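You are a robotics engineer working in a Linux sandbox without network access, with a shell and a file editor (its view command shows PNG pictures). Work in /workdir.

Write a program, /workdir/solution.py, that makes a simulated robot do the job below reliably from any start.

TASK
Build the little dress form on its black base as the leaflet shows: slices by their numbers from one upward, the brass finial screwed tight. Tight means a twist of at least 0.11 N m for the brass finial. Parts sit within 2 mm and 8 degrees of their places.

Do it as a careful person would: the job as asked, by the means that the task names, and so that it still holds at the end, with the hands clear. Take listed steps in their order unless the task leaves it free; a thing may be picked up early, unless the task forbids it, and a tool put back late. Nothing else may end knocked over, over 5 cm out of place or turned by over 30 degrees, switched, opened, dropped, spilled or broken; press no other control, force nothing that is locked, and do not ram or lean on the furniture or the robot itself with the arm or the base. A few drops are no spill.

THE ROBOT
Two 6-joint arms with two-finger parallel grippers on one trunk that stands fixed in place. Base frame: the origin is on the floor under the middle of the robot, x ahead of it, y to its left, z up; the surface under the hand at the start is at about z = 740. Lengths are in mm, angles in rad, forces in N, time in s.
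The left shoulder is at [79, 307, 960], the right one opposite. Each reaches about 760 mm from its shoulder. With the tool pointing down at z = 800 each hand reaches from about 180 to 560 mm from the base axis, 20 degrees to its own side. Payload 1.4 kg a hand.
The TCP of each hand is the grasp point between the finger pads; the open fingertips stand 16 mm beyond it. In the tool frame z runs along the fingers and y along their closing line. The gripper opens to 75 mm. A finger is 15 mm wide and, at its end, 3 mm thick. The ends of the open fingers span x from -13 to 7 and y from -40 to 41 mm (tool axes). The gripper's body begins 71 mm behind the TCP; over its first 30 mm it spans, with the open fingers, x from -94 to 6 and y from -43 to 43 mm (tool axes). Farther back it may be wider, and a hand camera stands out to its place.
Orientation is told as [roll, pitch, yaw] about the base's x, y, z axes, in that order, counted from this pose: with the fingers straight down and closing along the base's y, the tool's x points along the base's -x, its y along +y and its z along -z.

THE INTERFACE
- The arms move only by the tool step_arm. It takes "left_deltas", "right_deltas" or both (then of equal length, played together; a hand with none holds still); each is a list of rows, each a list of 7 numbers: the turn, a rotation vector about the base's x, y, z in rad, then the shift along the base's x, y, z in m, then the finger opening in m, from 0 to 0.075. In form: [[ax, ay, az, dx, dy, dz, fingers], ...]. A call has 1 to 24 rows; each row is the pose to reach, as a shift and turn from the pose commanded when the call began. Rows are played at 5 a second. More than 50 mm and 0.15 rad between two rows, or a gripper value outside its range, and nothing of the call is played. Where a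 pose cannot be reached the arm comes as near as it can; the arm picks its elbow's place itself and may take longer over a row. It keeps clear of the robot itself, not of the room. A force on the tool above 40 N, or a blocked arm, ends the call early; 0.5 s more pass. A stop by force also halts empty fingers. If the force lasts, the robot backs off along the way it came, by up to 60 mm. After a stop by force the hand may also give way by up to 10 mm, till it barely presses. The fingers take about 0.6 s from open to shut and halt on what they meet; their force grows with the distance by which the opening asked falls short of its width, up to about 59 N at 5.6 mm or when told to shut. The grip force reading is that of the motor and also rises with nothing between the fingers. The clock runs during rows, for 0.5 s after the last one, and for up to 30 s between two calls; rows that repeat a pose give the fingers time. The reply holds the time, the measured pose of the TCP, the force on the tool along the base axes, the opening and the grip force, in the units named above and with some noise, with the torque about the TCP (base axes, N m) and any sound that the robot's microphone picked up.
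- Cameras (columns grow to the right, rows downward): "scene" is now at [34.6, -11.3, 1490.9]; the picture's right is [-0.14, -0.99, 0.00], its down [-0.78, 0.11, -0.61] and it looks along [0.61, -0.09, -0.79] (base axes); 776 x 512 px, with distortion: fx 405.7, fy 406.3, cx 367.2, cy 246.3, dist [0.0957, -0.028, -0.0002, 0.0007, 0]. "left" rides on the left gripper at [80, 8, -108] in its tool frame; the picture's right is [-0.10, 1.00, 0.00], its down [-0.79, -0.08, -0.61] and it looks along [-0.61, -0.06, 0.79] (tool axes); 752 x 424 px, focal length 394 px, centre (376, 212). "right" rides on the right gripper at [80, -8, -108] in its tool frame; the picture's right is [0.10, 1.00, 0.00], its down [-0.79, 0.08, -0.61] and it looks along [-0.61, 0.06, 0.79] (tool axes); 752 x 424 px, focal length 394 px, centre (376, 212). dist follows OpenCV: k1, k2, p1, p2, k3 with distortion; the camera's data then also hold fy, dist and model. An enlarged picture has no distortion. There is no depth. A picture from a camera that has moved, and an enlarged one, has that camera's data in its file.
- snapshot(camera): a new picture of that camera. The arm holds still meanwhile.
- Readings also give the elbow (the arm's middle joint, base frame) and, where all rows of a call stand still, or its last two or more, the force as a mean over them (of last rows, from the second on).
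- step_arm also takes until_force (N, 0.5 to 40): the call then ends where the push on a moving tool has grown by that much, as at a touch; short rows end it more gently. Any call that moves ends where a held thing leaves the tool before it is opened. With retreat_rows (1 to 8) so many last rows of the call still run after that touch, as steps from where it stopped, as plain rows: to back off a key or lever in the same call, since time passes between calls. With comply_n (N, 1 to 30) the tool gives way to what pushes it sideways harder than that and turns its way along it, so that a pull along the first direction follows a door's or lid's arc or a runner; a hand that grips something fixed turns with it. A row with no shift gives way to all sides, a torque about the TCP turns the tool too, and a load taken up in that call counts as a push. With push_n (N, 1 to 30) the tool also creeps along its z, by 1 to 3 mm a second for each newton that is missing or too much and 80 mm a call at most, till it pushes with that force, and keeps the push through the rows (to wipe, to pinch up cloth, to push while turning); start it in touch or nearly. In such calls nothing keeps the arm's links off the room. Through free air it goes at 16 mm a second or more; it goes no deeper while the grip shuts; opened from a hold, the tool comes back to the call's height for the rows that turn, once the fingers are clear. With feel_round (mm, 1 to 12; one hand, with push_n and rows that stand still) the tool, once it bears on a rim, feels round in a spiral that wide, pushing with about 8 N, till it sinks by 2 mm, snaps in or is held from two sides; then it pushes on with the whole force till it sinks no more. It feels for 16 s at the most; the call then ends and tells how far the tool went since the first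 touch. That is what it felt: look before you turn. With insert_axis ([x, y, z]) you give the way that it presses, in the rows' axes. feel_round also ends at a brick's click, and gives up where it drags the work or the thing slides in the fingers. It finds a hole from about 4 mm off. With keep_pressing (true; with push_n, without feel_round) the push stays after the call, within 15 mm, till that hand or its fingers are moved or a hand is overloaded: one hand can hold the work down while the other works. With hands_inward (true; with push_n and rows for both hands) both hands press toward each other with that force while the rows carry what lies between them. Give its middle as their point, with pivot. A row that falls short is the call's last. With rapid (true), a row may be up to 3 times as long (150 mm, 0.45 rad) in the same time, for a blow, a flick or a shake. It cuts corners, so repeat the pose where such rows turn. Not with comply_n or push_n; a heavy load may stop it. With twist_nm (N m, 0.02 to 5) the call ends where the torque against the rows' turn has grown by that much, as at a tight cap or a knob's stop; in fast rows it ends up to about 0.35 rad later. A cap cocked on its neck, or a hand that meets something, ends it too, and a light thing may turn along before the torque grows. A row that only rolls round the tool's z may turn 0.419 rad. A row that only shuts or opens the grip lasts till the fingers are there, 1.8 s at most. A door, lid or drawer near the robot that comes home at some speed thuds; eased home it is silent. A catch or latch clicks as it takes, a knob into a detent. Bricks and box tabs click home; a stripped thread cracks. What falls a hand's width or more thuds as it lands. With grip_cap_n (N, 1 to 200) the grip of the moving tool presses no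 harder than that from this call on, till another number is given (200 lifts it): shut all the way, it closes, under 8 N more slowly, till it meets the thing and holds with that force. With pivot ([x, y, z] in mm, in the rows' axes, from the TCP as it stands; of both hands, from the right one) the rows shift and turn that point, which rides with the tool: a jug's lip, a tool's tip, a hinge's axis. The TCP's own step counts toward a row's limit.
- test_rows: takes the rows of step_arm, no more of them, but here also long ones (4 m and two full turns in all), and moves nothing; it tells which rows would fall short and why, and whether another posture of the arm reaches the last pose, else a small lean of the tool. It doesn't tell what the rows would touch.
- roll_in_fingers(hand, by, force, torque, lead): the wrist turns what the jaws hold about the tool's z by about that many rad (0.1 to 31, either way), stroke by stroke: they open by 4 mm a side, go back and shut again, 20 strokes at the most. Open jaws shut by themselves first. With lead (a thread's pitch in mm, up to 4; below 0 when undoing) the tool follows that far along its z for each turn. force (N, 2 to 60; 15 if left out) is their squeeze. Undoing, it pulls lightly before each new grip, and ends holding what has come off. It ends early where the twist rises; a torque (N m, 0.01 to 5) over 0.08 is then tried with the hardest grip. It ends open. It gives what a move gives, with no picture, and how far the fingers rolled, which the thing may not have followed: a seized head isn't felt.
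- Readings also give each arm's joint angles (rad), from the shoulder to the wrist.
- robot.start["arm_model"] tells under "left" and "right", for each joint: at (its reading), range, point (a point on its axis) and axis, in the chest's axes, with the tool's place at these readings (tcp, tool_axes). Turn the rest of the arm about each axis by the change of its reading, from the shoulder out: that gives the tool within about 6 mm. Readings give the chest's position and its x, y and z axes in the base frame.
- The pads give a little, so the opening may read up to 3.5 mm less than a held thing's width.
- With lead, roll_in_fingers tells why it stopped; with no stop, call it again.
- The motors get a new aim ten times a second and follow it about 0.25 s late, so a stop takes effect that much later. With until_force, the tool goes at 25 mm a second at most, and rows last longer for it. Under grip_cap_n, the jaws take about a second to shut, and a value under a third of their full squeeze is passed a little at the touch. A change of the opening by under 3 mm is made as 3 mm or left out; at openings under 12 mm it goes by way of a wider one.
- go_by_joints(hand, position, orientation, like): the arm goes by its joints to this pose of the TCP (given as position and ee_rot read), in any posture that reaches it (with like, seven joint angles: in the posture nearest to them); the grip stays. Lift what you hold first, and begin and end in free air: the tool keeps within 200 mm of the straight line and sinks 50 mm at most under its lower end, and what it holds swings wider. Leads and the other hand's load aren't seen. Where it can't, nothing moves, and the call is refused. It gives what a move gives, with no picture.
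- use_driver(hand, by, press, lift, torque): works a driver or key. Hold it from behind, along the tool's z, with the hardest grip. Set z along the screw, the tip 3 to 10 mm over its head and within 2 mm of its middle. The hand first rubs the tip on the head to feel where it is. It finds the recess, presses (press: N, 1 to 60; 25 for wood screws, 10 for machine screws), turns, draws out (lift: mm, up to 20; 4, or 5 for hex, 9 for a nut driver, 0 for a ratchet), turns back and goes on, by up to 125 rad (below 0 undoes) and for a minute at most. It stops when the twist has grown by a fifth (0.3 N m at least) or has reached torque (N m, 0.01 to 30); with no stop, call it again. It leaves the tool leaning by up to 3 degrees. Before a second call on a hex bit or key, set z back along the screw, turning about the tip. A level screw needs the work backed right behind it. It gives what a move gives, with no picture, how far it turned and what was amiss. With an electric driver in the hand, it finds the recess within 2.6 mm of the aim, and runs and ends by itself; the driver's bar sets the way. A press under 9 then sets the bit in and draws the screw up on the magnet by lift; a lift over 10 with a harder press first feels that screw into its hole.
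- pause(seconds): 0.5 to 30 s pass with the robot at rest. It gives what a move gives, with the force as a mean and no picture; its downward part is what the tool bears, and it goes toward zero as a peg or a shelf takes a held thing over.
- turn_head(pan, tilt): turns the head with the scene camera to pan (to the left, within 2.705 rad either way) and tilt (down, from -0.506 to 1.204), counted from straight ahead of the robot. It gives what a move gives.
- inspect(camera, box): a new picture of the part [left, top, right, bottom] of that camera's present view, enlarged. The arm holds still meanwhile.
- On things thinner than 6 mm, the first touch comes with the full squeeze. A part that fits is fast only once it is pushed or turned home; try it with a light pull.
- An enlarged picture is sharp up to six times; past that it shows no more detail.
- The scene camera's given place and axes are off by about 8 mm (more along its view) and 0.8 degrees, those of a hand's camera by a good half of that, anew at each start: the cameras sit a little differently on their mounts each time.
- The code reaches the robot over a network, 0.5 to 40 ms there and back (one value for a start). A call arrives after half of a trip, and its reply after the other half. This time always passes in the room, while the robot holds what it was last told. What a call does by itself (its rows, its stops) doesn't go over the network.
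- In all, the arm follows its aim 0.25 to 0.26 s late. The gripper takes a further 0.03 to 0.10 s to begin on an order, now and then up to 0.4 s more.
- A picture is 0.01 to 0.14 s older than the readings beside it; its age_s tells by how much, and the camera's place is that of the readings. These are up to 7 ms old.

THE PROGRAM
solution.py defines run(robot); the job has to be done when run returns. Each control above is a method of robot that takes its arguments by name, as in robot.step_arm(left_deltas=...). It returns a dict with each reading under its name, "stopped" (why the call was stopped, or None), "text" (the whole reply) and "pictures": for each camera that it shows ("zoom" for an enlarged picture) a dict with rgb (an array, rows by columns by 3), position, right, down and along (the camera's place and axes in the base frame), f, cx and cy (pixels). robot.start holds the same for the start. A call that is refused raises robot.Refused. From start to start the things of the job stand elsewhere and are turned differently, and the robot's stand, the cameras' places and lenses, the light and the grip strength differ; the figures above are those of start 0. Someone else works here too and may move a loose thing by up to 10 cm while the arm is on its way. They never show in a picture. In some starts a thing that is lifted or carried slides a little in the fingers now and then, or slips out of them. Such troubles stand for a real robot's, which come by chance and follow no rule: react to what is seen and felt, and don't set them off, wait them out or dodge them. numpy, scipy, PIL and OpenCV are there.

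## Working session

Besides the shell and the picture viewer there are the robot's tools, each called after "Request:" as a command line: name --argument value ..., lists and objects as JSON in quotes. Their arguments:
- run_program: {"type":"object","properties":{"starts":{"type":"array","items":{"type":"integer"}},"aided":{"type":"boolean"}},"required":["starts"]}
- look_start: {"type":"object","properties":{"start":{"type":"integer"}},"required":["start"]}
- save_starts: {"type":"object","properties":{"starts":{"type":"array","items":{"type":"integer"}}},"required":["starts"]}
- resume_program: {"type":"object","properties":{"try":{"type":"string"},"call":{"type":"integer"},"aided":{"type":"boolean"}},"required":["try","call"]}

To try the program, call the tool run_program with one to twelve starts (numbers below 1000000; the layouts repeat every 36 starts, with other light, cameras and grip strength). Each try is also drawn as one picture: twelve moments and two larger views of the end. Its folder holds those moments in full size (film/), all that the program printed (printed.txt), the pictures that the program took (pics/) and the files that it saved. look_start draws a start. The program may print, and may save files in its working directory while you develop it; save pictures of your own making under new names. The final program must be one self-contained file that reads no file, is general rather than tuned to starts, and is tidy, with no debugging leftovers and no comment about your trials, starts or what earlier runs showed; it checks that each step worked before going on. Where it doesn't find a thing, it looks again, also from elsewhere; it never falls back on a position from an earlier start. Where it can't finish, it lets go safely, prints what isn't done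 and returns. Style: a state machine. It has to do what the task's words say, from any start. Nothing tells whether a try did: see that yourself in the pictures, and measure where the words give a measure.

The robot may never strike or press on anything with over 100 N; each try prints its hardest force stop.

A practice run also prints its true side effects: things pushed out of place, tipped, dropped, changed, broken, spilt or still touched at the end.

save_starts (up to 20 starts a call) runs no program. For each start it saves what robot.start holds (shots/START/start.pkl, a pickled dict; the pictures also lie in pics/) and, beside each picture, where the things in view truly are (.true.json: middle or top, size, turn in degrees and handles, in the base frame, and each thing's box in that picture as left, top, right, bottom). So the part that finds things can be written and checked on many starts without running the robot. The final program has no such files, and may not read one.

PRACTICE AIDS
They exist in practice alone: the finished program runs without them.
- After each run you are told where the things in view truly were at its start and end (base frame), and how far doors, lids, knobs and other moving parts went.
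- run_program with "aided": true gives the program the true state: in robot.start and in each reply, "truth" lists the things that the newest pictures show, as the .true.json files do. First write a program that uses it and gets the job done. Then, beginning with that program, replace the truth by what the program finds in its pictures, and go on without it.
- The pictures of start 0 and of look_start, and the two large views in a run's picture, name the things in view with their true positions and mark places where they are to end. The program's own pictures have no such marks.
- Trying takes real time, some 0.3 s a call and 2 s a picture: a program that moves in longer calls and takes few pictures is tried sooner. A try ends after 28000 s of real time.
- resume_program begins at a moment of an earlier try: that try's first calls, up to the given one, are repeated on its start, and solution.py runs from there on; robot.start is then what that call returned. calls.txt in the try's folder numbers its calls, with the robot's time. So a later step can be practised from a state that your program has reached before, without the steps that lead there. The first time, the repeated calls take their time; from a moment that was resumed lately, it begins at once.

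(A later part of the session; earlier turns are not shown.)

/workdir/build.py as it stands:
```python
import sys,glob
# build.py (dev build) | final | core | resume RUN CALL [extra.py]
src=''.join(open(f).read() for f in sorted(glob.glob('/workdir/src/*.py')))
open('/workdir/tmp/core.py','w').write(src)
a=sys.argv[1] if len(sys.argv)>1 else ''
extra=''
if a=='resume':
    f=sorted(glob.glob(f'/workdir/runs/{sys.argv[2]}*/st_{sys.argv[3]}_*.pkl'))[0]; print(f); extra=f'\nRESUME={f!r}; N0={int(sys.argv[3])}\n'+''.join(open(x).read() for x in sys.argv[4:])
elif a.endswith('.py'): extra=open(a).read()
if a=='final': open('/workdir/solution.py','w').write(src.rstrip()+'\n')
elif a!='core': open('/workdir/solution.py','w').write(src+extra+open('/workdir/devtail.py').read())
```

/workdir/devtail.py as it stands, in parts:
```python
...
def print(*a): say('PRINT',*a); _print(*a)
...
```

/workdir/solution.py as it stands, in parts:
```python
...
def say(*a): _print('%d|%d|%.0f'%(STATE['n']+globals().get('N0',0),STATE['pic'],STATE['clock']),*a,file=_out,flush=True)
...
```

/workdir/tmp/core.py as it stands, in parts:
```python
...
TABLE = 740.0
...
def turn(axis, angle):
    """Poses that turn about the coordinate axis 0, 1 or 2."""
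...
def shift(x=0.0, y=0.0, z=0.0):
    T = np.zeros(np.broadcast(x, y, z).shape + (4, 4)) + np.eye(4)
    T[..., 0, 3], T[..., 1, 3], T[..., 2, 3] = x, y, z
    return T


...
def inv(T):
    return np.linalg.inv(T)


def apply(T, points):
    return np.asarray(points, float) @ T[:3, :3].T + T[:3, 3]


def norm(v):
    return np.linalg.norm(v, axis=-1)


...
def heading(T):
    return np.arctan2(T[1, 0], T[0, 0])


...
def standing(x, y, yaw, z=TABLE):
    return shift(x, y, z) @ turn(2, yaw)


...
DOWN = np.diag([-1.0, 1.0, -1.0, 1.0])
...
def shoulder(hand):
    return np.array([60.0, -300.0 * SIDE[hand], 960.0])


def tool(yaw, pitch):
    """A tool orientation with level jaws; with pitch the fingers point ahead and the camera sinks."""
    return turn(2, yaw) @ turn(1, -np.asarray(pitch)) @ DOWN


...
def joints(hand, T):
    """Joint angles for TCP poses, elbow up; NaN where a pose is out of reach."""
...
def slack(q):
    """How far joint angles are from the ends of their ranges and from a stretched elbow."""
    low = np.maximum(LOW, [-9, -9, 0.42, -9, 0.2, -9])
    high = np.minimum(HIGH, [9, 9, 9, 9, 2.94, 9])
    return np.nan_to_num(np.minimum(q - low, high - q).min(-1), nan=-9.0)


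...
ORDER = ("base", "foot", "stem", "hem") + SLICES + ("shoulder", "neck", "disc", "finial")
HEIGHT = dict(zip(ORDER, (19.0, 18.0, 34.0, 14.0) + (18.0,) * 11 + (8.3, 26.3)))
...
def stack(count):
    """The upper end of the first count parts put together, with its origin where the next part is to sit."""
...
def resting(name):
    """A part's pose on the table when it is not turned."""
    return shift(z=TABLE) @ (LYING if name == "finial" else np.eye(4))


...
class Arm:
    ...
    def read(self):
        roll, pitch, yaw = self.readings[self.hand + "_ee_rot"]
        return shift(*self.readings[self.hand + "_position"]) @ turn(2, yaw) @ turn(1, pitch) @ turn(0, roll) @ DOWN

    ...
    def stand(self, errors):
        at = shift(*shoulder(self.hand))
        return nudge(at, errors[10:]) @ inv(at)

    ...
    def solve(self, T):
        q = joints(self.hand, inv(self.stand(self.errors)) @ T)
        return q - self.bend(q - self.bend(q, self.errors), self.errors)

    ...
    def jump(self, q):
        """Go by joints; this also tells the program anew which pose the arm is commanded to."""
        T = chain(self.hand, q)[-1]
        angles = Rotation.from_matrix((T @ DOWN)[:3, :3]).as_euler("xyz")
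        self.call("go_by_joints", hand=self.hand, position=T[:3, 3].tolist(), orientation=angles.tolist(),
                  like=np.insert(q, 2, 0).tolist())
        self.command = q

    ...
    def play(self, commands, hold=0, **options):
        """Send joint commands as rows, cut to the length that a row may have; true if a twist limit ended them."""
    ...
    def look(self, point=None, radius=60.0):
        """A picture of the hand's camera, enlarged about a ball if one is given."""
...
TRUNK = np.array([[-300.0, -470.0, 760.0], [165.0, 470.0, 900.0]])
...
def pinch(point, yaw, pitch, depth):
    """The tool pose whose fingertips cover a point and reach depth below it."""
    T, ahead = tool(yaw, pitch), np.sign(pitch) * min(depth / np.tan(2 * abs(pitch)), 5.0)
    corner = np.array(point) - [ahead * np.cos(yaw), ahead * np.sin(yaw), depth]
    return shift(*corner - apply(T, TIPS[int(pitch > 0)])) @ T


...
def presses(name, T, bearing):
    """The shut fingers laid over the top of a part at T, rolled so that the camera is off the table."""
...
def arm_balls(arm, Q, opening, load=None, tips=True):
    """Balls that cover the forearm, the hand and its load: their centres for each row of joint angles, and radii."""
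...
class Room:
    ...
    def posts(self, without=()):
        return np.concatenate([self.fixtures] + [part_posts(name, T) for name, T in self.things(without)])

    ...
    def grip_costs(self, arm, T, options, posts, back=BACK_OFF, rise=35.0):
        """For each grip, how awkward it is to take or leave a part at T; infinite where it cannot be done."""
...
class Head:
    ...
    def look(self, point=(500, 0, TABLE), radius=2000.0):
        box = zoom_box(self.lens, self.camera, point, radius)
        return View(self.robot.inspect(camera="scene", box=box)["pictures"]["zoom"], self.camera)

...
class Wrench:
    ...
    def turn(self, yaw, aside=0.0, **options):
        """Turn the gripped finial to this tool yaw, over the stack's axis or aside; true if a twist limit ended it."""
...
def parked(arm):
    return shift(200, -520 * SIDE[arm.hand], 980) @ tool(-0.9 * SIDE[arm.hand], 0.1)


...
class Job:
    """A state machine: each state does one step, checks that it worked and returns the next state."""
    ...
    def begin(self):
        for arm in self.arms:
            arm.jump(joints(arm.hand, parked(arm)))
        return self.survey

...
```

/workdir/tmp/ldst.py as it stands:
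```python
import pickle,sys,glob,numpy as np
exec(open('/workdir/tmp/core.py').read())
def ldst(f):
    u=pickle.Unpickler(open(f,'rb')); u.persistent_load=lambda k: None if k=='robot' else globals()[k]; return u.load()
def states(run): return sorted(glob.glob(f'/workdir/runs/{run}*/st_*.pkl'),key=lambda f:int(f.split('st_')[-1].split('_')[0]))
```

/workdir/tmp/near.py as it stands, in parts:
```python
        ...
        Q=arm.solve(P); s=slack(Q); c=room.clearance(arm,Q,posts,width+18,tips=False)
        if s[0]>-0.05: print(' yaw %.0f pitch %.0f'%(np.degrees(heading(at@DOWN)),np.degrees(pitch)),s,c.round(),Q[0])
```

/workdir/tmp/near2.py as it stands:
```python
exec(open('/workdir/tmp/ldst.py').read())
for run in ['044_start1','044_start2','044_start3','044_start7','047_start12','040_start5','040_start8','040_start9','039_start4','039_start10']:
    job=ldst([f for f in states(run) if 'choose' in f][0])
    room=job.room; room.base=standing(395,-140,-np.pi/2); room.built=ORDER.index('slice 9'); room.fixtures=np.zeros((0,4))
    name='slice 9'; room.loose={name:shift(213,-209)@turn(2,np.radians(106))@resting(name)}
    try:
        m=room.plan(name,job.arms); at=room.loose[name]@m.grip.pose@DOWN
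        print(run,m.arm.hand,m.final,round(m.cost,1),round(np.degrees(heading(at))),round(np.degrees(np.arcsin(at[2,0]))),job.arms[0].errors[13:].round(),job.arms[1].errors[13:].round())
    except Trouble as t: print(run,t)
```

Request:
run_program --starts '[30,4,7]' --aided true

```text
start 30: the program ran to its end; ended at 322 s after 204 calls; force stops 0; side effects: none; picture: runs/053_start30/film.png
truly, at the start (base frame, mm): bun foot middle [279.0, 193.0, 754.0], turned 91.0 degrees; turned stem middle [274.0, -315.0, 762.0], turned -150.0 degrees; hem plate middle [559.0, -83.0, 751.0], turned -38.0 degrees; form slice middle [361.0, -406.0, 753.0], turned -97.0 degrees; form slice middle [279.0, 47.0, 753.0], turned 129.0 degrees; form slice middle [254.0, -421.0, 753.0], turned -94.0 degrees; form slice middle [543.0, 197.0, 753.0], turned 131.0 degrees; form slice middle [399.0, -275.0, 753.0], turned 33.0 degrees; form slice middle [438.0, 182.0, 753.0], turned 1.0 degrees; form slice middle [546.0, -285.0, 753.0], turned -165.0 degrees; form slice middle [510.0, 49.0, 753.0], turned -14.0 degrees; form slice middle [213.0, -209.0, 753.0], turned 106.0 degrees; shoulder piece middle [265.0, 287.0, 753.0], turned -78.0 degrees; form neck middle [555.0, -499.0, 757.0], turned -28.0 degrees; neck disc middle [467.0, 283.0, 744.0], turned 115.0 degrees; brass finial middle [434.0, -507.0, 750.0], turned 44.0 degrees
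truly, at the end (base frame, mm): bun foot middle [307.0, 168.0, 754.0], turned -14.0 degrees; turned stem middle [279.0, -286.0, 762.0], turned -150.0 degrees; hem plate middle [548.0, -165.0, 751.0], turned -60.0 degrees; form slice middle [361.0, -406.0, 753.0], turned -97.0 degrees; form slice middle [279.0, 47.0, 753.0], turned 129.0 degrees; form slice middle [280.0, -521.0, 753.0], turned -45.0 degrees; form slice middle [543.0, 197.0, 753.0], turned 131.0 degrees; form slice middle [399.0, -275.0, 753.0], turned 33.0 degrees; form slice middle [438.0, 182.0, 753.0], turned 1.0 degrees; form slice middle [546.0, -285.0, 753.0], turned -165.0 degrees; form slice middle [510.0, 49.0, 753.0], turned -14.0 degrees; form slice middle [249.0, -190.0, 754.0], turned -166.0 degrees; shoulder piece middle [278.0, 284.0, 754.0], turned -45.0 degrees; form neck middle [488.0, -433.0, 757.0], turned -162.0 degrees; neck disc middle [369.0, 256.0, 744.0], turned 85.0 degrees; brass finial middle [434.0, -507.0, 750.0], turned 44.0 degrees

start 4: the program ran to its end; ended at 348 s after 215 calls; force stops 0; side effects: none; picture: runs/053_start4/film.png
truly, at the start (base frame, mm): bun foot middle [283.0, 442.0, 754.0], turned 6.0 degrees; turned stem middle [254.0, 210.0, 762.0], turned -136.0 degrees; hem plate middle [564.0, 74.0, 751.0], turned 41.0 degrees; form slice middle [462.0, -134.0, 753.0], turned 65.0 degrees; form slice middle [252.0, 304.0, 753.0], turned -167.0 degrees; form slice middle [280.0, -201.0, 753.0], turned -14.0 degrees; form slice middle [610.0, 280.0, 753.0], turned -169.0 degrees; form slice middle [343.0, -4.0, 753.0], turned -80.0 degrees; form slice middle [458.0, 481.0, 753.0], turned -62.0 degrees; form slice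 middle [628.0, -68.0, 753.0], turned 131.0 degrees; form slice middle [365.0, 302.0, 753.0], turned 49.0 degrees; form slice middle [245.0, 94.0, 753.0], turned -120.0 degrees; shoulder piece middle [358.0, 590.0, 753.0], turned -98.0 degrees; form neck middle [487.0, -248.0, 757.0], turned -37.0 degrees; neck disc middle [490.0, 301.0, 744.0], turned 88.0 degrees; brass finial middle [377.0, -217.0, 750.0], turned -169.0 degrees
truly, at the end (base frame, mm): bun foot middle [296.0, 444.0, 754.0], turned 31.0 degrees; turned stem middle [267.0, 208.0, 762.0], turned -30.0 degrees; hem plate middle [479.0, 29.0, 751.0], turned -105.0 degrees; form slice middle [462.0, -134.0, 753.0], turned 65.0 degrees; form slice middle [252.0, 304.0, 753.0], turned -167.0 degrees; form slice middle [270.0, -242.0, 753.0], turned 150.0 degrees; form slice middle [610.0, 280.0, 753.0], turned -169.0 degrees; form slice middle [343.0, -4.0, 753.0], turned -80.0 degrees; form slice middle [458.0, 481.0, 753.0], turned -62.0 degrees; form slice middle [628.0, -68.0, 753.0], turned 131.0 degrees; form slice middle [365.0, 302.0, 753.0], turned 49.0 degrees; form slice middle [269.0, 93.0, 754.0], turned -179.0 degrees; shoulder piece middle [357.0, 597.0, 754.0], turned -14.0 degrees; form neck middle [274.0, -94.0, 757.0], turned -155.0 degrees; neck disc middle [479.0, 299.0, 744.0], turned 58.0 degrees; brass finial middle [377.0, -217.0, 750.0], turned -169.0 degrees

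start 7: the program ran to its end; ended at 297 s after 185 calls; force stops 0; side effects: none; picture: runs/053_start7/film.png
truly, at the start (base frame, mm): bun foot middle [305.0, 188.0, 754.0], turned 4.0 degrees; turned stem middle [457.0, -360.0, 762.0], turned -98.0 degrees; hem plate middle [516.0, -184.0, 751.0], turned 100.0 degrees; form slice middle [354.0, -450.0, 753.0], turned -136.0 degrees; form slice middle [263.0, -41.0, 753.0], turned -9.0 degrees; form slice middle [264.0, -339.0, 753.0], turned -177.0 degrees; form slice middle [599.0, 151.0, 753.0], turned 169.0 degrees; form slice middle [391.0, -204.0, 753.0], turned 178.0 degrees; form slice middle [497.0, 180.0, 753.0], turned -88.0 degrees; form slice middle [506.0, 37.0, 753.0], turned -130.0 degrees; form slice middle [263.0, -177.0, 753.0], turned 48.0 degrees; shoulder piece middle [268.0, 343.0, 753.0], turned 119.0 degrees; form neck middle [234.0, -479.0, 757.0], turned -168.0 degrees; neck disc middle [412.0, 123.0, 744.0], turned 177.0 degrees; brass finial middle [522.0, -481.0, 750.0], turned 165.0 degrees; form base middle [395.0, -90.0, 755.0], turned -90.0 degrees
truly, at the end (base frame, mm): bun foot middle [298.0, 199.0, 754.0], turned 45.0 degrees; turned stem middle [481.0, -398.0, 762.0], turned -105.0 degrees; hem plate middle [511.0, -190.0, 751.0], turned -90.0 degrees; form slice middle [354.0, -450.0, 753.0], turned -136.0 degrees; form slice middle [263.0, -41.0, 753.0], turned -9.0 degrees; form slice middle [269.0, -311.0, 753.0], turned -150.0 degrees; form slice middle [599.0, 151.0, 753.0], turned 169.0 degrees; form slice middle [391.0, -204.0, 753.0], turned 178.0 degrees; form slice middle [497.0, 180.0, 753.0], turned -88.0 degrees; form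 slice middle [583.0, -338.0, 753.0], turned 156.0 degrees; form slice middle [506.0, 37.0, 753.0], turned -130.0 degrees; form slice middle [263.0, -177.0, 753.0], turned 48.0 degrees; shoulder piece middle [301.0, 379.0, 754.0], turned 15.0 degrees; form neck middle [390.0, -309.0, 757.0], turned 12.0 degrees; neck disc middle [421.0, 113.0, 744.0], turned 178.0 degrees; brass finial middle [522.0, -481.0, 750.0], turned 165.0 degrees
```

```bash
cd /workdir; python3 build.py final; for s in 30 4 7; do echo "#### $s"; grep -v "search\|find_fingers\|before\|sight . base" runs/053_start$s/dev.txt | cut -c1-150 | sed -n 1,80p | grep -v "^.*sight [0-9]* [lr] base"; done
```

```text
#### 30
0|0|0 -- begin
2|0|4 -- survey
24|21|5 -- calibrate
43|29|86 nearest [('slice 9', array([ 203., -205.])), ('slice 3', array([ 245., -417.])), ('shoulder', array([253., 292.]))]
43|29|86 == pick slice 9 right [180.  18.] False 25.0 tilt 0 [ 203. -205.]
45|30|91  sight 78 r slice 9 [-0.2 -0.2 -0. ] [-0.5  3.5 -0.7]
47|31|92  sight 82 r slice 9 [-0.2 -0.1  0.3] [-0.4  0.4  0.1]
54|32|101  grip 11.0 12.0 0.8
56|33|102  inhand 84 84 [ 0.1 -0.1  1. ] [ 0.6 -0.3 -0.1]
56|33|102 -- put_down slice 9 right [180.  18.] False 25.0 tilt 0 [ 240. -190.]
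58|34|107  inhand 85 85 [ 0.3  0.1 -0. ] [0.  0.1 0.2]
64|35|113 after slice 9[ 249 -190  754] y-166 t0 [ 240.  -191.1]
64|35|113 == pick neck right [-135.   18.] False 19.8 tilt 0 [ 548. -494.]
67|36|124  sight 93 r neck [-0.7 -0.5  0. ] [ 3.1 -3.3  4.9]
69|37|126  sight 94 r neck [-0.2 -0.   0.2] [ 2.1  1.4 -0.6]
79|38|138  grip 29.5 30.0 0.9
81|39|139  inhand 16 87 [-0.1 -0.2 -0.2] [-0.1  2.2  0.1]
81|39|139 -- put_down neck right [-135.   18.] False 19.8 tilt 0 [ 480. -430.]
84|40|151  inhand 95 95 [-0.  -0.  -0.2] [ 0.  0. -0.]
90|41|157 after neck[ 488 -433  757] y-162 t0 [ 480.5 -428.4]
90|41|157 == pick foot left [-110.    8.] False 13.2 tilt 0 [270. 199.]
92|42|164  sight 89 l foot [ 1.   0.8 -0.3] [-5.6  1.   2.5]
94|43|165  sight 82 l foot [ 0.6  0.2 -1. ] [ 0.  -1.2  0.4]
98|44|170  grip 20.2 21.5 0.82
100|45|171  inhand 80 80 [-0.1 -0.1 -0. ] [ 0.7 -0.7  0.1]
100|45|171 -- put_down foot left [-110.    8.] False 13.2 tilt 0 [300. 170.]
103|46|178  inhand 78 78 [0. 0. 0.] [-0.   0.   0.1]
109|47|185 after foot[307 168 754] y-14 t0 [297.8 173. ]
109|47|185 == pick disc left [0. 3.] False 7.6 tilt 0 [457. 289.]
112|48|196  sight 90 l disc [ 0.1  0.2 -0.1] [-2.3 -0.  -1.5]
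114|49|197  sight 86 l disc [ 0.1  0.1 -0. ] [ 0.7 -3.1 -0.2]
118|50|202  grip 30.5 32.0 0.89
120|51|203  inhand 90 90 [ 0.3 -0.2  0.1] [ 0.   0.6 -0.1]
120|51|203 -- put_down disc left [0. 3.] False 7.6 tilt 0 [360. 260.]
122|52|206  inhand 91 91 [0.1 0.  0.1] [ 0.  0. -0.]
128|53|212 after disc[369 256 744] y85 t0 [360.2 264.1]
128|53|212 == pick stem right [110.  18.] False 19.3 tilt 0 [ 267. -311.]
130|54|219  sight 88 r stem [0.1 0.3 0.1] [-2.6  0.6  1.9]
132|55|221  sight 90 r stem [0.1 0.1 0.3] [-0.6  1.2 -0.6]
136|56|225  grip 20.2 21.5 0.9
138|57|226  inhand 88 88 [ 0.2 -0.1 -0.1] [-0.2  0.4  0.2]
138|57|226 -- put_down stem right [110.  18.] False 19.3 tilt 0 [ 270. -280.]
140|58|229  inhand 86 87 [ 0. -0. -0.] [0. 0. 0.]
146|59|235 after stem[ 279 -286  762] y-150 t0 [ 270.2 -283.3]
146|59|235 == pick slice 3 right [0. 8.] False 14.2 tilt 0 [ 245. -417.]
148|60|239  sight 72 r slice 3 [-0.3  0.   0.1] [-0.8 -2.9  0.2]
150|61|240  sight 71 r slice 3 [-0.1  0.   0.6] [-0.2  0.4 -0.6]
153|62|243  grip 11.0 12.0 0.71
155|63|244  inhand 70 70 [-0.1  0.2  0.1] [-0.1  0.1  0.1]
155|63|244 -- put_down slice 3 right [0. 8.] False 14.2 tilt 0 [ 270. -520.]
157|64|250  inhand 70 70 [ 0.  -0.1  0.1] [-0.  -0.   0.1]
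163|65|256 after slice 3[ 280 -521  753] y-45 t0 [ 270.5 -518.7]
163|65|256 == pick shoulder left [0. 3.] False 9.2 tilt 0 [253. 292.]
165|66|260  sight 91 l shoulder [ 0.4  0.3 -1.2] [-0.5 -0.5 -0.2]
167|67|261  sight 78 l shoulder [ 0.2  0.  -1.1] [ 1.2  0.1 -0.3]
171|68|266  grip 11.0 12.0 0.77
173|69|267  inhand 82 82 [ 0.2 -0.1 -0.4] [0.2 0.  0. ]
173|69|267 -- put_down shoulder left [0. 3.] False 9.2 tilt 0 [270. 290.]
175|70|270  inhand 82 85 [0.3 0.6 0.1] [-0.   0.  -0.4]
181|71|276 after shoulder[278 284 754] y-45 t0 [266.3 289.9]
181|71|276 == pick hem right [180.  18.] False 22.0 tilt 0 [550. -78.]
184|72|288  sight 77 r hem [ 0.1 -0.1  0.7] [ 1.2 -0.7 -1.5]
186|73|290  sight 84 r hem [-0.4 -0.2 -0.3] [ 1.1 -2.8  0.4]
191|74|295  grip 11.0 12.0 0.77
193|75|297  inhand 80 80 [-0.1  0.   0.3] [-0.3  0.8  0.2]
193|75|297 -- put_down hem right [180.  18.] False 22.0 tilt 0 [ 540. -160.]
195|76|299  inhand 85 83 [ 0.2  0.2 -0.1] [-0.   0.1  0.3]
201|77|306 after hem[ 548 -165  751] y-60 t0 [ 539.1 -158.9]
204|77|322 real 315 cpu 70
#### 4
0|0|0 -- begin
2|0|3 -- survey
23|20|5 -- calibrate
43|28|86 nearest [('slice 9', array([247.,  86.])), ('slice 2', array([253., 299.])), ('stem', array([255., 203.]))]
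43|28|86 == pick slice 9 left [70.  3.] False 8.1 tilt 0 [247.  86.]
46|29|95  sight 88 l slice 9 [ 0.   0.7 -0.6] [-4.2 -3.6  4.7]
48|30|96  sight 88 l slice 9 [ 0.5  0.3 -1.2] [-1.  -1.1  0.3]
53|31|102  grip 20.3 21.5 0.84
55|32|103  inhand 87 87 [-0.1  0.   0.2] [-0.6 -0.1  0.1]
55|32|103 -- put_down slice 9 left [70.  3.] False 8.1 tilt 0 [270.  80.]
57|33|108  inhand 85 85 [-0.3 -0.2 -0. ] [ 0.1 -0.1 -0. ]
63|34|114 after slice 9[269  93 754] y-179 t0 [269.7  82.3]
65|34|122 == pick neck right [105.  18.] False 20.3 tilt 0 [ 485. -257.]
68|35|133  sight 88 r neck [-0.2 -0.2 -0.4] [-3.8 -2.5 -0.4]
70|36|135  sight 91 r neck [-0.2 -0.4 -0.2] [ 0.6 -2.  -1.9]
73|37|138  grip 29.4 30.0 0.93
75|38|139  inhand 89 89 [-0.1 -0.2  0.1] [ 0.4  0.1 -0.1]
75|38|139 -- put_down neck right [105.  18.] False 20.3 tilt 0 [ 270. -100.]
77|39|145  inhand 91 92 [0. 0. 0.] [-0.1  0.  -0.3]
83|40|152 after neck[274 -94 757] y-155 t0 [ 270.3 -104.5]
83|40|152 == pick foot left [-70.   8.] False 12.8 tilt 0 [286. 435.]
86|41|159  sight 89 l foot [ 0.6  0.4 -1.2] [2.5 5.1 5.2]
88|42|161  sight 82 l foot [-0.1  0.4 -0.2] [-0.1  2.8  0.3]
94|43|168  grip 20.3 21.5 0.83
96|44|169  inhand 82 82 [-0.  -0.  -0.1] [ 0.3 -0.7  0.1]
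96|44|169 -- put_down foot left [-70.   8.] False 12.8 tilt 0 [300. 440.]
98|45|172  inhand 83 83 [-0.  -0.   0.1] [-0. -0. -0.]
104|46|178 after foot[296 444 754] y31 t0 [297.8 436.3]
104|46|178 == pick disc left [0. 3.] False 7.4 tilt 0 [492. 292.]
106|47|183  sight 85 l disc [ 0.  -0.1 -0. ] [-1.5 -1.2  0.9]
108|48|185  sight 87 l disc [-0.  -0.1 -0. ] [-0.2 -0.8  0.8]
114|49|192  grip 30.7 32.0 0.88
116|50|194  inhand 90 89 [ 0. -0. -0.] [ 0.3 -0.3  0.1]
116|50|194 -- put_down disc left [0. 3.] False 7.4 tilt 0 [480. 290.]
118|51|197  inhand 91 91 [ 0.  -0.1 -0. ] [ 0. -0. -0.]
124|52|203 after disc[479 299 744] y58 t0 [481.5 292.5]
124|52|203 == pick stem left [110.  18.] False 19.3 tilt 0 [255. 203.]
126|53|206  sight 95 l stem [ 0.2  0.5 -0.4] [-1.6  1.9  2.7]
128|54|208  sight 95 l stem [ 0.1  0.2 -0. ] [ 0.3  1.3 -0. ]
132|55|212  grip 20.2 21.5 0.87
134|56|213  inhand 83 83 [-0.1  0.2 -0.2] [ 0.8  0.2 -0.1]
134|56|213 -- put_down stem left [110.  18.] False 19.3 tilt 0 [270. 200.]
137|57|221  inhand 82 83 [ 0.  -0.1 -0.5] [ 0.1 -0.   0.1]
143|58|227 after stem[267 208 762] y-30 t0 [268.2 201.1]
143|58|227 == pick slice 3 right [-70.   8.] False 13.0 tilt 0 [ 279. -210.]
145|59|233  sight 72 r slice 3 [-0.2  0.1 -0.2] [ 0.1 -2.5 -2.6]
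147|60|235  sight 76 r slice 3 [ 0.1 -0.   0.1] [-0.9  0.8 -0.2]
152|61|241  grip 20.2 21.5 0.73
154|62|242  inhand 65 65 [ 0.4  0.1 -0.1] [ 0.6  0.1 -0. ]
154|62|242 -- put_down slice 3 right [-70.   8.] False 13.0 tilt 0 [ 270. -250.]
157|63|251  inhand 62 61 [-0.4  0.1 -0. ] [ 0.  -0.1 -0. ]
163|64|257 after slice 3[ 270 -242  753] y150 t0 [ 268.1 -250.3]
163|64|257 == pick shoulder left [110.   3.] False 7.4 tilt 0 [360. 583.]
165|65|263  sight 87 l shoulder [0.  0.2 0.1] [-4.2  2.3  0.6]
167|66|264  sight 86 l shoulder [0.  0.  0.1] [-1.2  2.9 -0.2]
170|67|268  grip 20.2 21.5 0.87
172|68|269  inhand 86 86 [-0.1  0.   0. ] [ 0.1 -0.   0. ]
172|68|269 -- put_down shoulder left [110.   3.] False 7.4 tilt 0 [360. 590.]
174|69|274  inhand 83 84 [-0.1 -0.2 -0. ] [ 0.1 -0.  -0. ]
180|70|280 after shoulder[357 597 754] y-14 t0 [360.8 587.5]
180|70|280 == pick hem left [180.  18.] False 20.8 tilt 0 [564.  65.]
184|71|294  sight 72 l hem [ 0.1  0.1 -0.9] [-1.3 -0.3 -1.8]
186|72|296  sight 75 l hem [0.2 0.4 0.4] [ 0.9  2.2 -1.4]
201|73|315  grip 11.0 12.0 0.71
203|74|316  inhand 30 82 [-0.9 -0.3 -0.3] [ 0.6 -1.7  1.6]
203|74|316 -- put_down hem left [180.  18.] False 20.8 tilt 0 [480.  20.]
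206|75|326  inhand 91 90 [-0.   0.1  0.1] [-0.  -0.   0.1]
212|76|332 after hem[479  29 751] y-105 t0 [479.6  20.8]
215|76|348 real 322 cpu 65
#### 7
0|0|0 -- begin
2|0|3 -- survey
24|21|4 -- calibrate
43|29|89 nearest [('neck', array([ 232., -480.])), ('slice 9', array([ 260., -177.])), ('slice 2', array([261., -44.]))]
43|29|89 == pick neck right [-105.    3.] False 8.1 tilt 0 [ 232. -480.]
45|30|94  sight 89 r neck [-0.9  0.6 -0.2] [-0.5 -4.7  3. ]
47|31|95  sight 87 r neck [-0.2  0.5 -0.2] [-1.1 -2.4 -0.5]
52|32|101  grip 29.8 30.0 0.89
54|33|102  inhand 87 87 [-0.  -0.3  0. ] [0.4 0.1 0.1]
54|33|102 -- put_down neck right [-105.    3.] False 8.1 tilt 0 [ 390. -310.]
57|34|113  inhand 87 87 [-0.  -0.1  0. ] [0.  0.  0.1]
63|35|120 after neck[ 390 -309  757] y12 t0 [ 390.8 -311.4]
63|35|120 == pick foot left [-70.   3.] False 7.4 tilt 0 [304. 188.]
65|36|126  sight 77 l foot [ 0.3  0.1 -0.4] [-4.8 -0.3  1.7]
67|37|128  sight 77 l foot [ 0.5  0.  -0.7] [-0.4  1.1  0.5]
71|38|132  grip 20.2 21.5 0.74
73|39|134  inhand 78 84 [-0.3 -0.3  0.1] [-0.4 -0.5  0.1]
73|39|134 -- put_down foot left [-70.   3.] False 7.4 tilt 0 [300. 200.]
75|40|138  inhand 84 83 [-0.2  0.1 -0. ] [-0.  -0.1  0. ]
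81|41|144 after foot[298 199 754] y45 t0 [298.3 199.5]
81|41|144 == pick disc left [-105.   18.] False 19.6 tilt 0 [411. 123.]
83|42|152  sight 85 l disc [0.1 0.1 0. ] [-0.9  1.5  0.9]
85|43|154  sight 83 l disc [-0.   0.1 -0. ] [ 1.5  2.4 -0.1]
91|44|162  grip 30.0 32.0 0.79
93|45|163  inhand 81 82 [0.2 0.  0. ] [0.3 0.2 0.1]
93|45|163 -- put_down disc left [-105.   18.] False 19.6 tilt 0 [420. 110.]
95|46|164  inhand 80 85 [-0.1  0.2 -0. ] [0.1 0.1 1.2]
101|47|171 after disc[421 113 744] y178 t0 [418.5 111.3]
101|47|171 == pick stem right [0. 8.] False 14.2 tilt 0 [ 455. -360.]
104|48|179  sight 80 r stem [0.1 0.1 0.1] [-1.4 -0.6  3. ]
106|49|180  sight 78 r stem [0.1 0.1 0.5] [0.9 1.5 0.3]
112|50|188  grip 10.8 12.0 0.79
114|51|189  inhand 69 69 [-0.  -0.  -0.1] [ 0.2 -0.  -0.1]
114|51|189 -- put_down stem right [0. 8.] False 14.2 tilt 0 [ 480. -400.]
116|52|191  inhand 72 72 [-0.  0.  0.] [ 0. -0. -0.]
122|53|198 after stem[ 481 -398  762] y-105 t0 [ 478.6 -400.8]
122|53|198 == pick slice 3 right [110.   3.] False 7.7 tilt 0 [ 262. -338.]
124|54|202  sight 85 r slice 3 [-0.3  0.1  0.6] [ 0.2 -1.1 -0.6]
126|55|204  sight 79 r slice 3 [-0.1  0.3  0.1] [-0.9 -1.3 -0.2]
132|56|212  grip 20.2 21.5 0.77
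134|57|213  inhand 77 77 [-0.1  0.1 -0.3] [-0.5 -0.6  0.2]
134|57|213 -- put_down slice 3 right [110.   3.] False 7.7 tilt 0 [ 270. -310.]
136|58|216  inhand 79 79 [ 0.  -0.  -0.1] [ 0. -0.  0.]
142|59|223 after slice 3[ 269 -311  753] y-150 t0 [ 266.3 -309.8]
142|59|223 == pick shoulder left [-70.  18.] False 19.1 tilt 0 [267. 344.]
145|60|232  sight 74 l shoulder [ 0.4 -0.1  0.1] [0.8 1.5 1.6]
147|61|234  sight 80 l shoulder [ 0.   0.2 -0.3] [ 0.1 -1.3 -0.2]
151|62|238  grip 20.2 21.5 0.82
153|63|240  inhand 80 79 [-0.   0.1  0.2] [ 0.9 -0.2  0. ]
153|63|240 -- put_down shoulder left [-70.  18.] False 19.1 tilt 0 [300. 380.]
156|64|247  inhand 83 83 [ 0.1 -0.2 -0.1] [0.1 0.1 0.1]
162|65|254 after shoulder[301 379 754] y15 t0 [300.  378.2]
162|65|254 == pick hem right [0. 8.] False 14.6 tilt 0 [ 514. -184.]
165|66|264  sight 75 r hem [-0.1  0.2 -0.4] [ 0.6  0.2 -0.7]
167|67|266  sight 78 r hem [-0.2  0.1 -0.7] [ 1.7 -2.4 -0.5]
172|68|272  grip 11.0 12.0 0.81
174|69|273  inhand 79 74 [-0. -0.  0.] [-0.1 -0.6 -0.1]
174|69|273 -- put_down hem right [0. 8.] False 14.6 tilt 0 [ 510. -190.]
177|70|281  inhand 85 81 [-0.2 -0.2 -0.3] [ 0.  -0.1  0.2]
183|71|288 after hem[ 511 -190  751] y-90 t0 [ 510.  -191.3]
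185|71|297 real 300 cpu 63
```

```bash
cd /workdir; sed -i 's/shift(213,-209)/shift(float(sys.argv[1]),-209)/' tmp/near2.py; python3 tmp/near2.py 203 | cut -c1-60; python3 build.py final; cp solution.py tmp/final_v6.py; awk 'length>120' solution.py | wc -l; python3 -m pyflakes solution.py 2>&1 | head; grep -c "say(" solution.py
```

```text
044_start1 right False 25.4 -74 -18 [-3.  6.  2.] [-8.  8.  
044_start2 there is no way to move it
044_start3 right False 23.4 -74 -18 [-5.  5.  2.] [ 4.  2. -
044_start7 right False 21.6 -74 -18 [-10.  -2.  -1.] [ 2. -5
047_start12 left False 8.0 -74 14 [-11.  -4.  16.] [-19.   8
040_start5 there is no way to move it
040_start8 there is no way to move it
040_start9 right False 3.2 106 34 [-24.  -4.  -4.] [-14.   3
039_start4 there is no way to move it
039_start10 left False 8.5 -74 14 [-1. -3. -6.] [-20.  -0.  
0
python3.13: No module named pyflakes
0
```

```bash
cd /workdir; cat > tmp/near3.py <<'EOF'
exec(open('/workdir/tmp/ldst.py').read())
np.set_printoptions(precision=2,suppress=True,linewidth=200)
job=ldst([f for f in states('044_start2') if 'choose' in f][0])
room=job.room; room.base=standing(395,-140,-np.pi/2); room.built=ORDER.index('slice 9'); room.fixtures=np.zeros((0,4))
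name='slice 9'
room.loose={name:shift(float(sys.argv[1]),-209)@turn(2,np.radians(106))@resting(name)}
T=room.loose[name]; posts=room.posts([name])
height=HEIGHT[name]+5; slant=np.radians(20.5)
holds = [((0, 0, height), yaw, 3.8, 12.0, 0.6) for yaw in (0, np.pi)]
holds += [((-1.4 * side, 2.2, height), yaw - side * slant, 3.8, 21.5, 0.0) for side in (-1, 1) for yaw in (-np.pi / 2, np.pi / 2)]
for arm in job.arms:
  print(arm.hand)
  for point,yaw,depth,width,cost in holds:
    for pitch in np.radians([-48,-38,-28,-18,-8,3,14,21,28,34,40]):
        at=T@pinch(point,yaw,pitch,depth)
        P=np.stack([at, at @ shift(z=-40), at @ shift(z=-80), shift(z=35) @ at])
        Q=arm.solve(P); s=slack(Q)
        if s.min()<0.06: continue
        centres,radii=arm_balls(arm,Q,width+18,None,False)
        aside = np.hypot(centres[..., :1] - posts[:, 0], centres[..., 1:2] - posts[:, 1]) - posts[:, 2]
        above = centres[..., 2:] - posts[:, 3]
        things = np.hypot(np.maximum(aside, 0), np.maximum(above, 0)).min(-1)
        own = apply(inv(arm.stand(arm.errors)), centres)
        trunk = norm(np.maximum(np.maximum(TRUNK[0] - own, own - TRUNK[1]), 0))
        column = np.hypot(norm(own[..., :2] - shoulder(arm.hand)[:2]), np.maximum(own[..., 2] - 980, 0)) - 90
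        o=[(k,round((v-radii).min()),int((v-radii).min(0).argmin())) for k,v in dict(things=things,table=centres[...,2]-TABLE,trunk=trunk,col=column).items()]
        if min(x[1] for x in o)>-22: print(' yaw %.0f pitch %.0f'%(np.degrees(heading(at@DOWN)),np.degrees(pitch)),round(s.min(),2),[x for x in o if x[1]<15])
EOF
python3 tmp/near3.py 203; grep -n "TRUNK\|trunk" exp/*.py | head -5
```

```text
right
 yaw 106 pitch 21 0.29 [('trunk', -20, 13)]
 yaw 106 pitch 28 0.24 [('trunk', -17, 13)]
 yaw -74 pitch -48 0.57 [('table', -3, 4), ('trunk', 6, 7)]
 yaw -74 pitch -38 0.48 [('table', 14, 4), ('trunk', 4, 7)]
 yaw -74 pitch -28 0.39 [('trunk', 2, 7)]
 yaw -74 pitch -18 0.33 [('trunk', 0, 7)]
 yaw -74 pitch -8 0.29 [('trunk', -7, 18)]
 yaw -74 pitch 3 0.3 [('trunk', -13, 18)]
 yaw -74 pitch 14 0.09 [('trunk', -20, 18)]
 yaw 36 pitch -18 0.5 [('things', -20, 20), ('trunk', -7, 18)]
 yaw 36 pitch -8 0.61 [('things', 5, 20), ('trunk', -20, 18), ('col', -9, 18)]
 yaw -4 pitch -48 0.09 [('things', -19, 21), ('table', -3, 4)]
 yaw -4 pitch -38 0.25 [('things', -21, 21), ('table', 14, 4)]
 yaw -4 pitch -28 0.4 [('things', -20, 20), ('trunk', 5, 18)]
 yaw -4 pitch -18 0.53 [('things', -19, 20), ('trunk', -10, 18)]
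 yaw -4 pitch -8 0.56 [('things', -4, 20), ('trunk', -20, 18), ('col', 1, 18)]
 yaw -4 pitch 3 0.41 [('trunk', -20, 18), ('col', -13, 18)]
left
 yaw -74 pitch 14 0.09 [('trunk', 0, 10)]
 yaw -74 pitch 21 0.58 [('trunk', -5, 10)]
 yaw -74 pitch 28 0.86 [('trunk', -9, 10)]
 yaw -74 pitch 34 1.05 [('trunk', -12, 10)]
 yaw -74 pitch 40 1.16 [('trunk', -18, 10)]
 yaw 36 pitch -18 0.26 [('things', 14, 19), ('trunk', -4, 18)]
 yaw 36 pitch -8 0.07 [('trunk', -20, 18)]
 yaw -144 pitch 28 0.22 [('things', 4, 18), ('trunk', -14, 9)]
 yaw -144 pitch 34 0.31 [('things', -3, 18), ('trunk', -6, 9)]
 yaw -144 pitch 40 0.35 [('things', -7, 18), ('trunk', 2, 9)]
```

```bash
cd /workdir; cat > exp/trunk.py <<'EOF'

def run(robot):
    job=Job(robot); job.begin(); arm=job.arms[0]; far=np.zeros((1,4))
    def own(T,opening):
        Q=arm.solve(T); c,r=arm_balls(arm,Q,opening,None,False)
        d=norm(np.maximum(np.maximum(TRUNK[0]-c,c-TRUNK[1]),0))-r
        return d.min().round(1),int(d.argmin())
    for yaw,pitch,opening in ((-74,-18,30),(-74,3,30),(106,28,30),(-4,-18,40),(90,3,30),(0,3,40)):
        R=lambda x,z: pinch((x,-209,z),np.radians(yaw),np.radians(pitch),3.8)
        arm.opening=opening
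        try:
            arm.jump(arm.solve(R(290,900))); arm.play([arm.command],hold=2)
        except Exception as e: say('no',yaw,pitch,e); continue
        last=None
        for x in range(270,150,-4):
            rows=arm.rows([arm.solve(R(290,762)),arm.solve(R(x,762))])
            try: r=robot.r.test_rows(right_deltas=rows)['text']
            except Exception as e: r=str(e)
            key=r[:60]
            if key!=last: say(yaw,pitch,x,own(R(x,762),opening),r[:330].replace('\n',' | '))
            last=key
    left=job.arms[1]
    arm.jump(joints('right',parked(arm)))
    left.jump(left.solve(shift(330,150,900)@tool(np.radians(-115),1.0)))
    left.look()
EOF
python3 build.py exp/trunk.py
```

```text
(no output)
```

Request:
run_program --starts '[30]' --aided true

```text
start 30: the program ran to its end; ended at 23 s after 197 calls; force stops 0; side effects: none; picture: runs/054_start30/film.png
truly, at the start (base frame, mm): bun foot middle [279.0, 193.0, 754.0], turned 91.0 degrees; turned stem middle [274.0, -315.0, 762.0], turned -150.0 degrees; hem plate middle [559.0, -83.0, 751.0], turned -38.0 degrees; form slice middle [361.0, -406.0, 753.0], turned -97.0 degrees; form slice middle [279.0, 47.0, 753.0], turned 129.0 degrees; form slice middle [254.0, -421.0, 753.0], turned -94.0 degrees; form slice middle [543.0, 197.0, 753.0], turned 131.0 degrees; form slice middle [399.0, -275.0, 753.0], turned 33.0 degrees; form slice middle [438.0, 182.0, 753.0], turned 1.0 degrees; form slice middle [546.0, -285.0, 753.0], turned -165.0 degrees; form slice middle [510.0, 49.0, 753.0], turned -14.0 degrees; form slice middle [213.0, -209.0, 753.0], turned 106.0 degrees; shoulder piece middle [265.0, 287.0, 753.0], turned -78.0 degrees; form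 neck middle [555.0, -499.0, 757.0], turned -28.0 degrees; neck disc middle [467.0, 283.0, 744.0], turned 115.0 degrees; brass finial middle [434.0, -507.0, 750.0], turned 44.0 degrees
truly, at the end (base frame, mm): bun foot middle [279.0, 193.0, 754.0], turned 91.0 degrees; turned stem middle [274.0, -315.0, 762.0], turned -150.0 degrees; hem plate middle [559.0, -83.0, 751.0], turned -38.0 degrees; form slice middle [361.0, -406.0, 753.0], turned -97.0 degrees; form slice middle [279.0, 47.0, 753.0], turned 129.0 degrees; form slice middle [254.0, -421.0, 753.0], turned -94.0 degrees; form slice middle [543.0, 197.0, 753.0], turned 131.0 degrees; form slice middle [399.0, -275.0, 753.0], turned 33.0 degrees; form slice middle [438.0, 182.0, 753.0], turned 1.0 degrees; form slice middle [546.0, -285.0, 753.0], turned -165.0 degrees; form slice middle [510.0, 49.0, 753.0], turned -14.0 degrees; form slice middle [213.0, -209.0, 753.0], turned 106.0 degrees; shoulder piece middle [265.0, 287.0, 753.0], turned -78.0 degrees; form neck middle [555.0, -499.0, 757.0], turned -28.0 degrees; brass finial middle [434.0, -507.0, 750.0], turned 44.0 degrees; form base middle [395.0, -140.0, 755.0], turned -90.0 degrees
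```

```bash
cd /workdir; python3 build.py final; cut -c1-400 runs/054_start30/dev.txt | head -50; ls runs/054_start30/pics
```

```text
0|0|0 -- begin
4|0|6 -74 -18 270 (np.float64(66.3), 7) every row is in reach
4|0|6 -74 -18 194 (np.float64(-9.7), 7) right hand would fall short: row 2 (row 2: the arm would meet the robot's body; short by 8.0 mm and 0.0 rad; no clear posture reaches the last pose from here; it does with the tool turned by [-0.07, 0.244, 0.087] rad about the base axes)
6|0|9 -74 3 270 (np.float64(52.6), 18) every row is in reach
6|0|9 -74 3 202 (np.float64(-15.4), 18) right hand would fall short: row 2 (row 2: the arm would meet the robot's body; short by 7.0 mm and 0.0 rad; no clear posture reaches the last pose from here; it does with the tool turned by [-0.07, 0.244, -0.017] rad about the base axes)
8|0|12 106 28 270 (np.float64(49.6), 13) every row is in reach
8|0|12 106 28 210 (np.float64(-10.4), 13) right hand would fall short: row 2 (row 2: the arm would meet the robot's body; short by 7.0 mm and 0.0 rad; no clear posture reaches the last pose from here; it does with the tool turned by [-0.07, 0.227, 0.122] rad about the base axes)
10|0|15 -4 -18 270 (np.float64(44.0), 18) every row is in reach
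10|0|15 -4 -18 158 (np.float64(-12.0), 17) right hand would fall short: row 2 (row 2: the arm would meet the robot's body; short by 7.0 mm and 0.0 rad; no clear posture reaches the last pose from here; it does with the tool turned by [0.017, 0.262, 0.0] rad about the base axes)
12|0|17 90 3 270 (np.float64(54.0), 11) every row is in reach
12|0|17 90 3 206 (np.float64(-10.0), 11) right hand would fall short: row 2 (row 2: the arm would meet the robot's body; short by 4.0 mm and 0.0 rad; no clear posture reaches the last pose from here; it does with the tool turned by [-0.192, 0.192, 0.017] rad about the base axes)
14|0|20 0 3 270 (np.float64(-4.6), 18) every row is in reach
14|0|20 0 3 194 (np.float64(-20.0), 18) right hand would fall short: row 2 (row 2: the arm would meet the robot's body; short by 3.0 mm and 0.0 rad; another posture of the arm reaches the last pose)
17|1|23 real 26 cpu 1
000_left.json
000_left.png
000_right.json
000_right.png
000_scene.json
000_scene.png
201_left.json
201_left.png
```

View /workdir/runs/054_start30/pics/201_left.png

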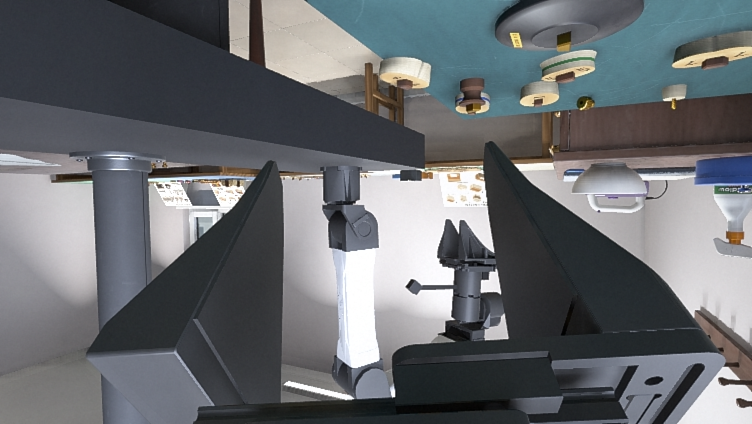

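```bash
cd /workdir; cat runs/054_start30/pics/201_left.json; echo; cat runs/054_start30/pics/000_scene.json
```

```text
{"position": [396.7, 271.4, 899.9], "right": [0.8938, -0.4437, 0.0652], "down": [-0.0453, 0.0553, 0.9974], "along": [-0.4462, -0.8944, 0.0293], "f": 393.5, "cx": 376.0, "cy": 212.0, "age_s": 0.014}
{"position": [20.3, -5.8, 1475.7], "right": [-0.0881, -0.9961, 0.0], "down": [-0.8951, 0.0792, -0.4388], "along": [0.4371, -0.0387, -0.8986], "f": 352.0, "cx": 367.2, "cy": 246.3, "fy": 352.5, "dist": [0.0957, -0.028, -0.0002, 0.0007, 0], "model": "radial", "age_s": 0.025}
```

```bash
cd /workdir; cat > tmp/near4.py <<'EOF'
exec(open('/workdir/tmp/ldst.py').read())
np.set_printoptions(precision=2,suppress=True,linewidth=200)
job=ldst([f for f in states('044_start2') if 'choose' in f][0])
room=job.room; room.base=standing(395,-140,-np.pi/2); room.built=ORDER.index('slice 9'); room.fixtures=np.zeros((0,4))
name='slice 9'
for x,y in ((203,-209),(190,-209),(195,-300),(195,-400),(195,0),(195,-500),(195,300)):
  room.loose={name:shift(x,y)@turn(2,np.radians(106))@resting(name)}
  T=room.loose[name]; posts=room.posts([name])
  for arm in job.arms:
    o=(T[:3,3]-shoulder(arm.hand)); yaw=np.arctan2(o[1],o[0]); out=[]
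    for d in (-2.1,-1.4,-0.7,0,0.7,1.4,2.1):
        opt=presses(name,T,yaw+d); c=room.grip_costs(arm,shift(z=-5)@T,opt,posts)
        out.append(c.min())
    print(x,y,arm.hand,np.array(out))
EOF
python3 tmp/near4.py
```

```text
203 -209 right [inf inf inf inf inf 0.7 0.7]
203 -209 left [  inf   inf -0.27   inf   inf   inf   inf]
190 -209 right [ inf  inf  inf  inf  inf 1.08 1.08]
190 -209 left [ inf  inf 1.13  inf  inf  inf  inf]
195 -300 right [1.    inf  inf  inf  inf  inf 0.56]
195 -300 left [ inf  inf 7.19  inf  inf  inf  inf]
195 -400 right [-0.32  0.72   inf   inf   inf   inf  1.67]
195 -400 left [inf inf inf inf inf inf inf]
195 0 right [  inf   inf   inf   inf  1.18 -0.44  1.53]
195 0 left [ 6.58 -0.91  0.49   inf   inf   inf   inf]
195 -500 right [-0.88 -0.71  7.88   inf   inf  0.49 -0.86]
195 -500 left [inf inf inf inf inf inf inf]
195 300 right [ inf  inf  inf  inf 0.61  inf  inf]
195 300 left [-0.57   inf   inf   inf   inf   inf  0.27]
```

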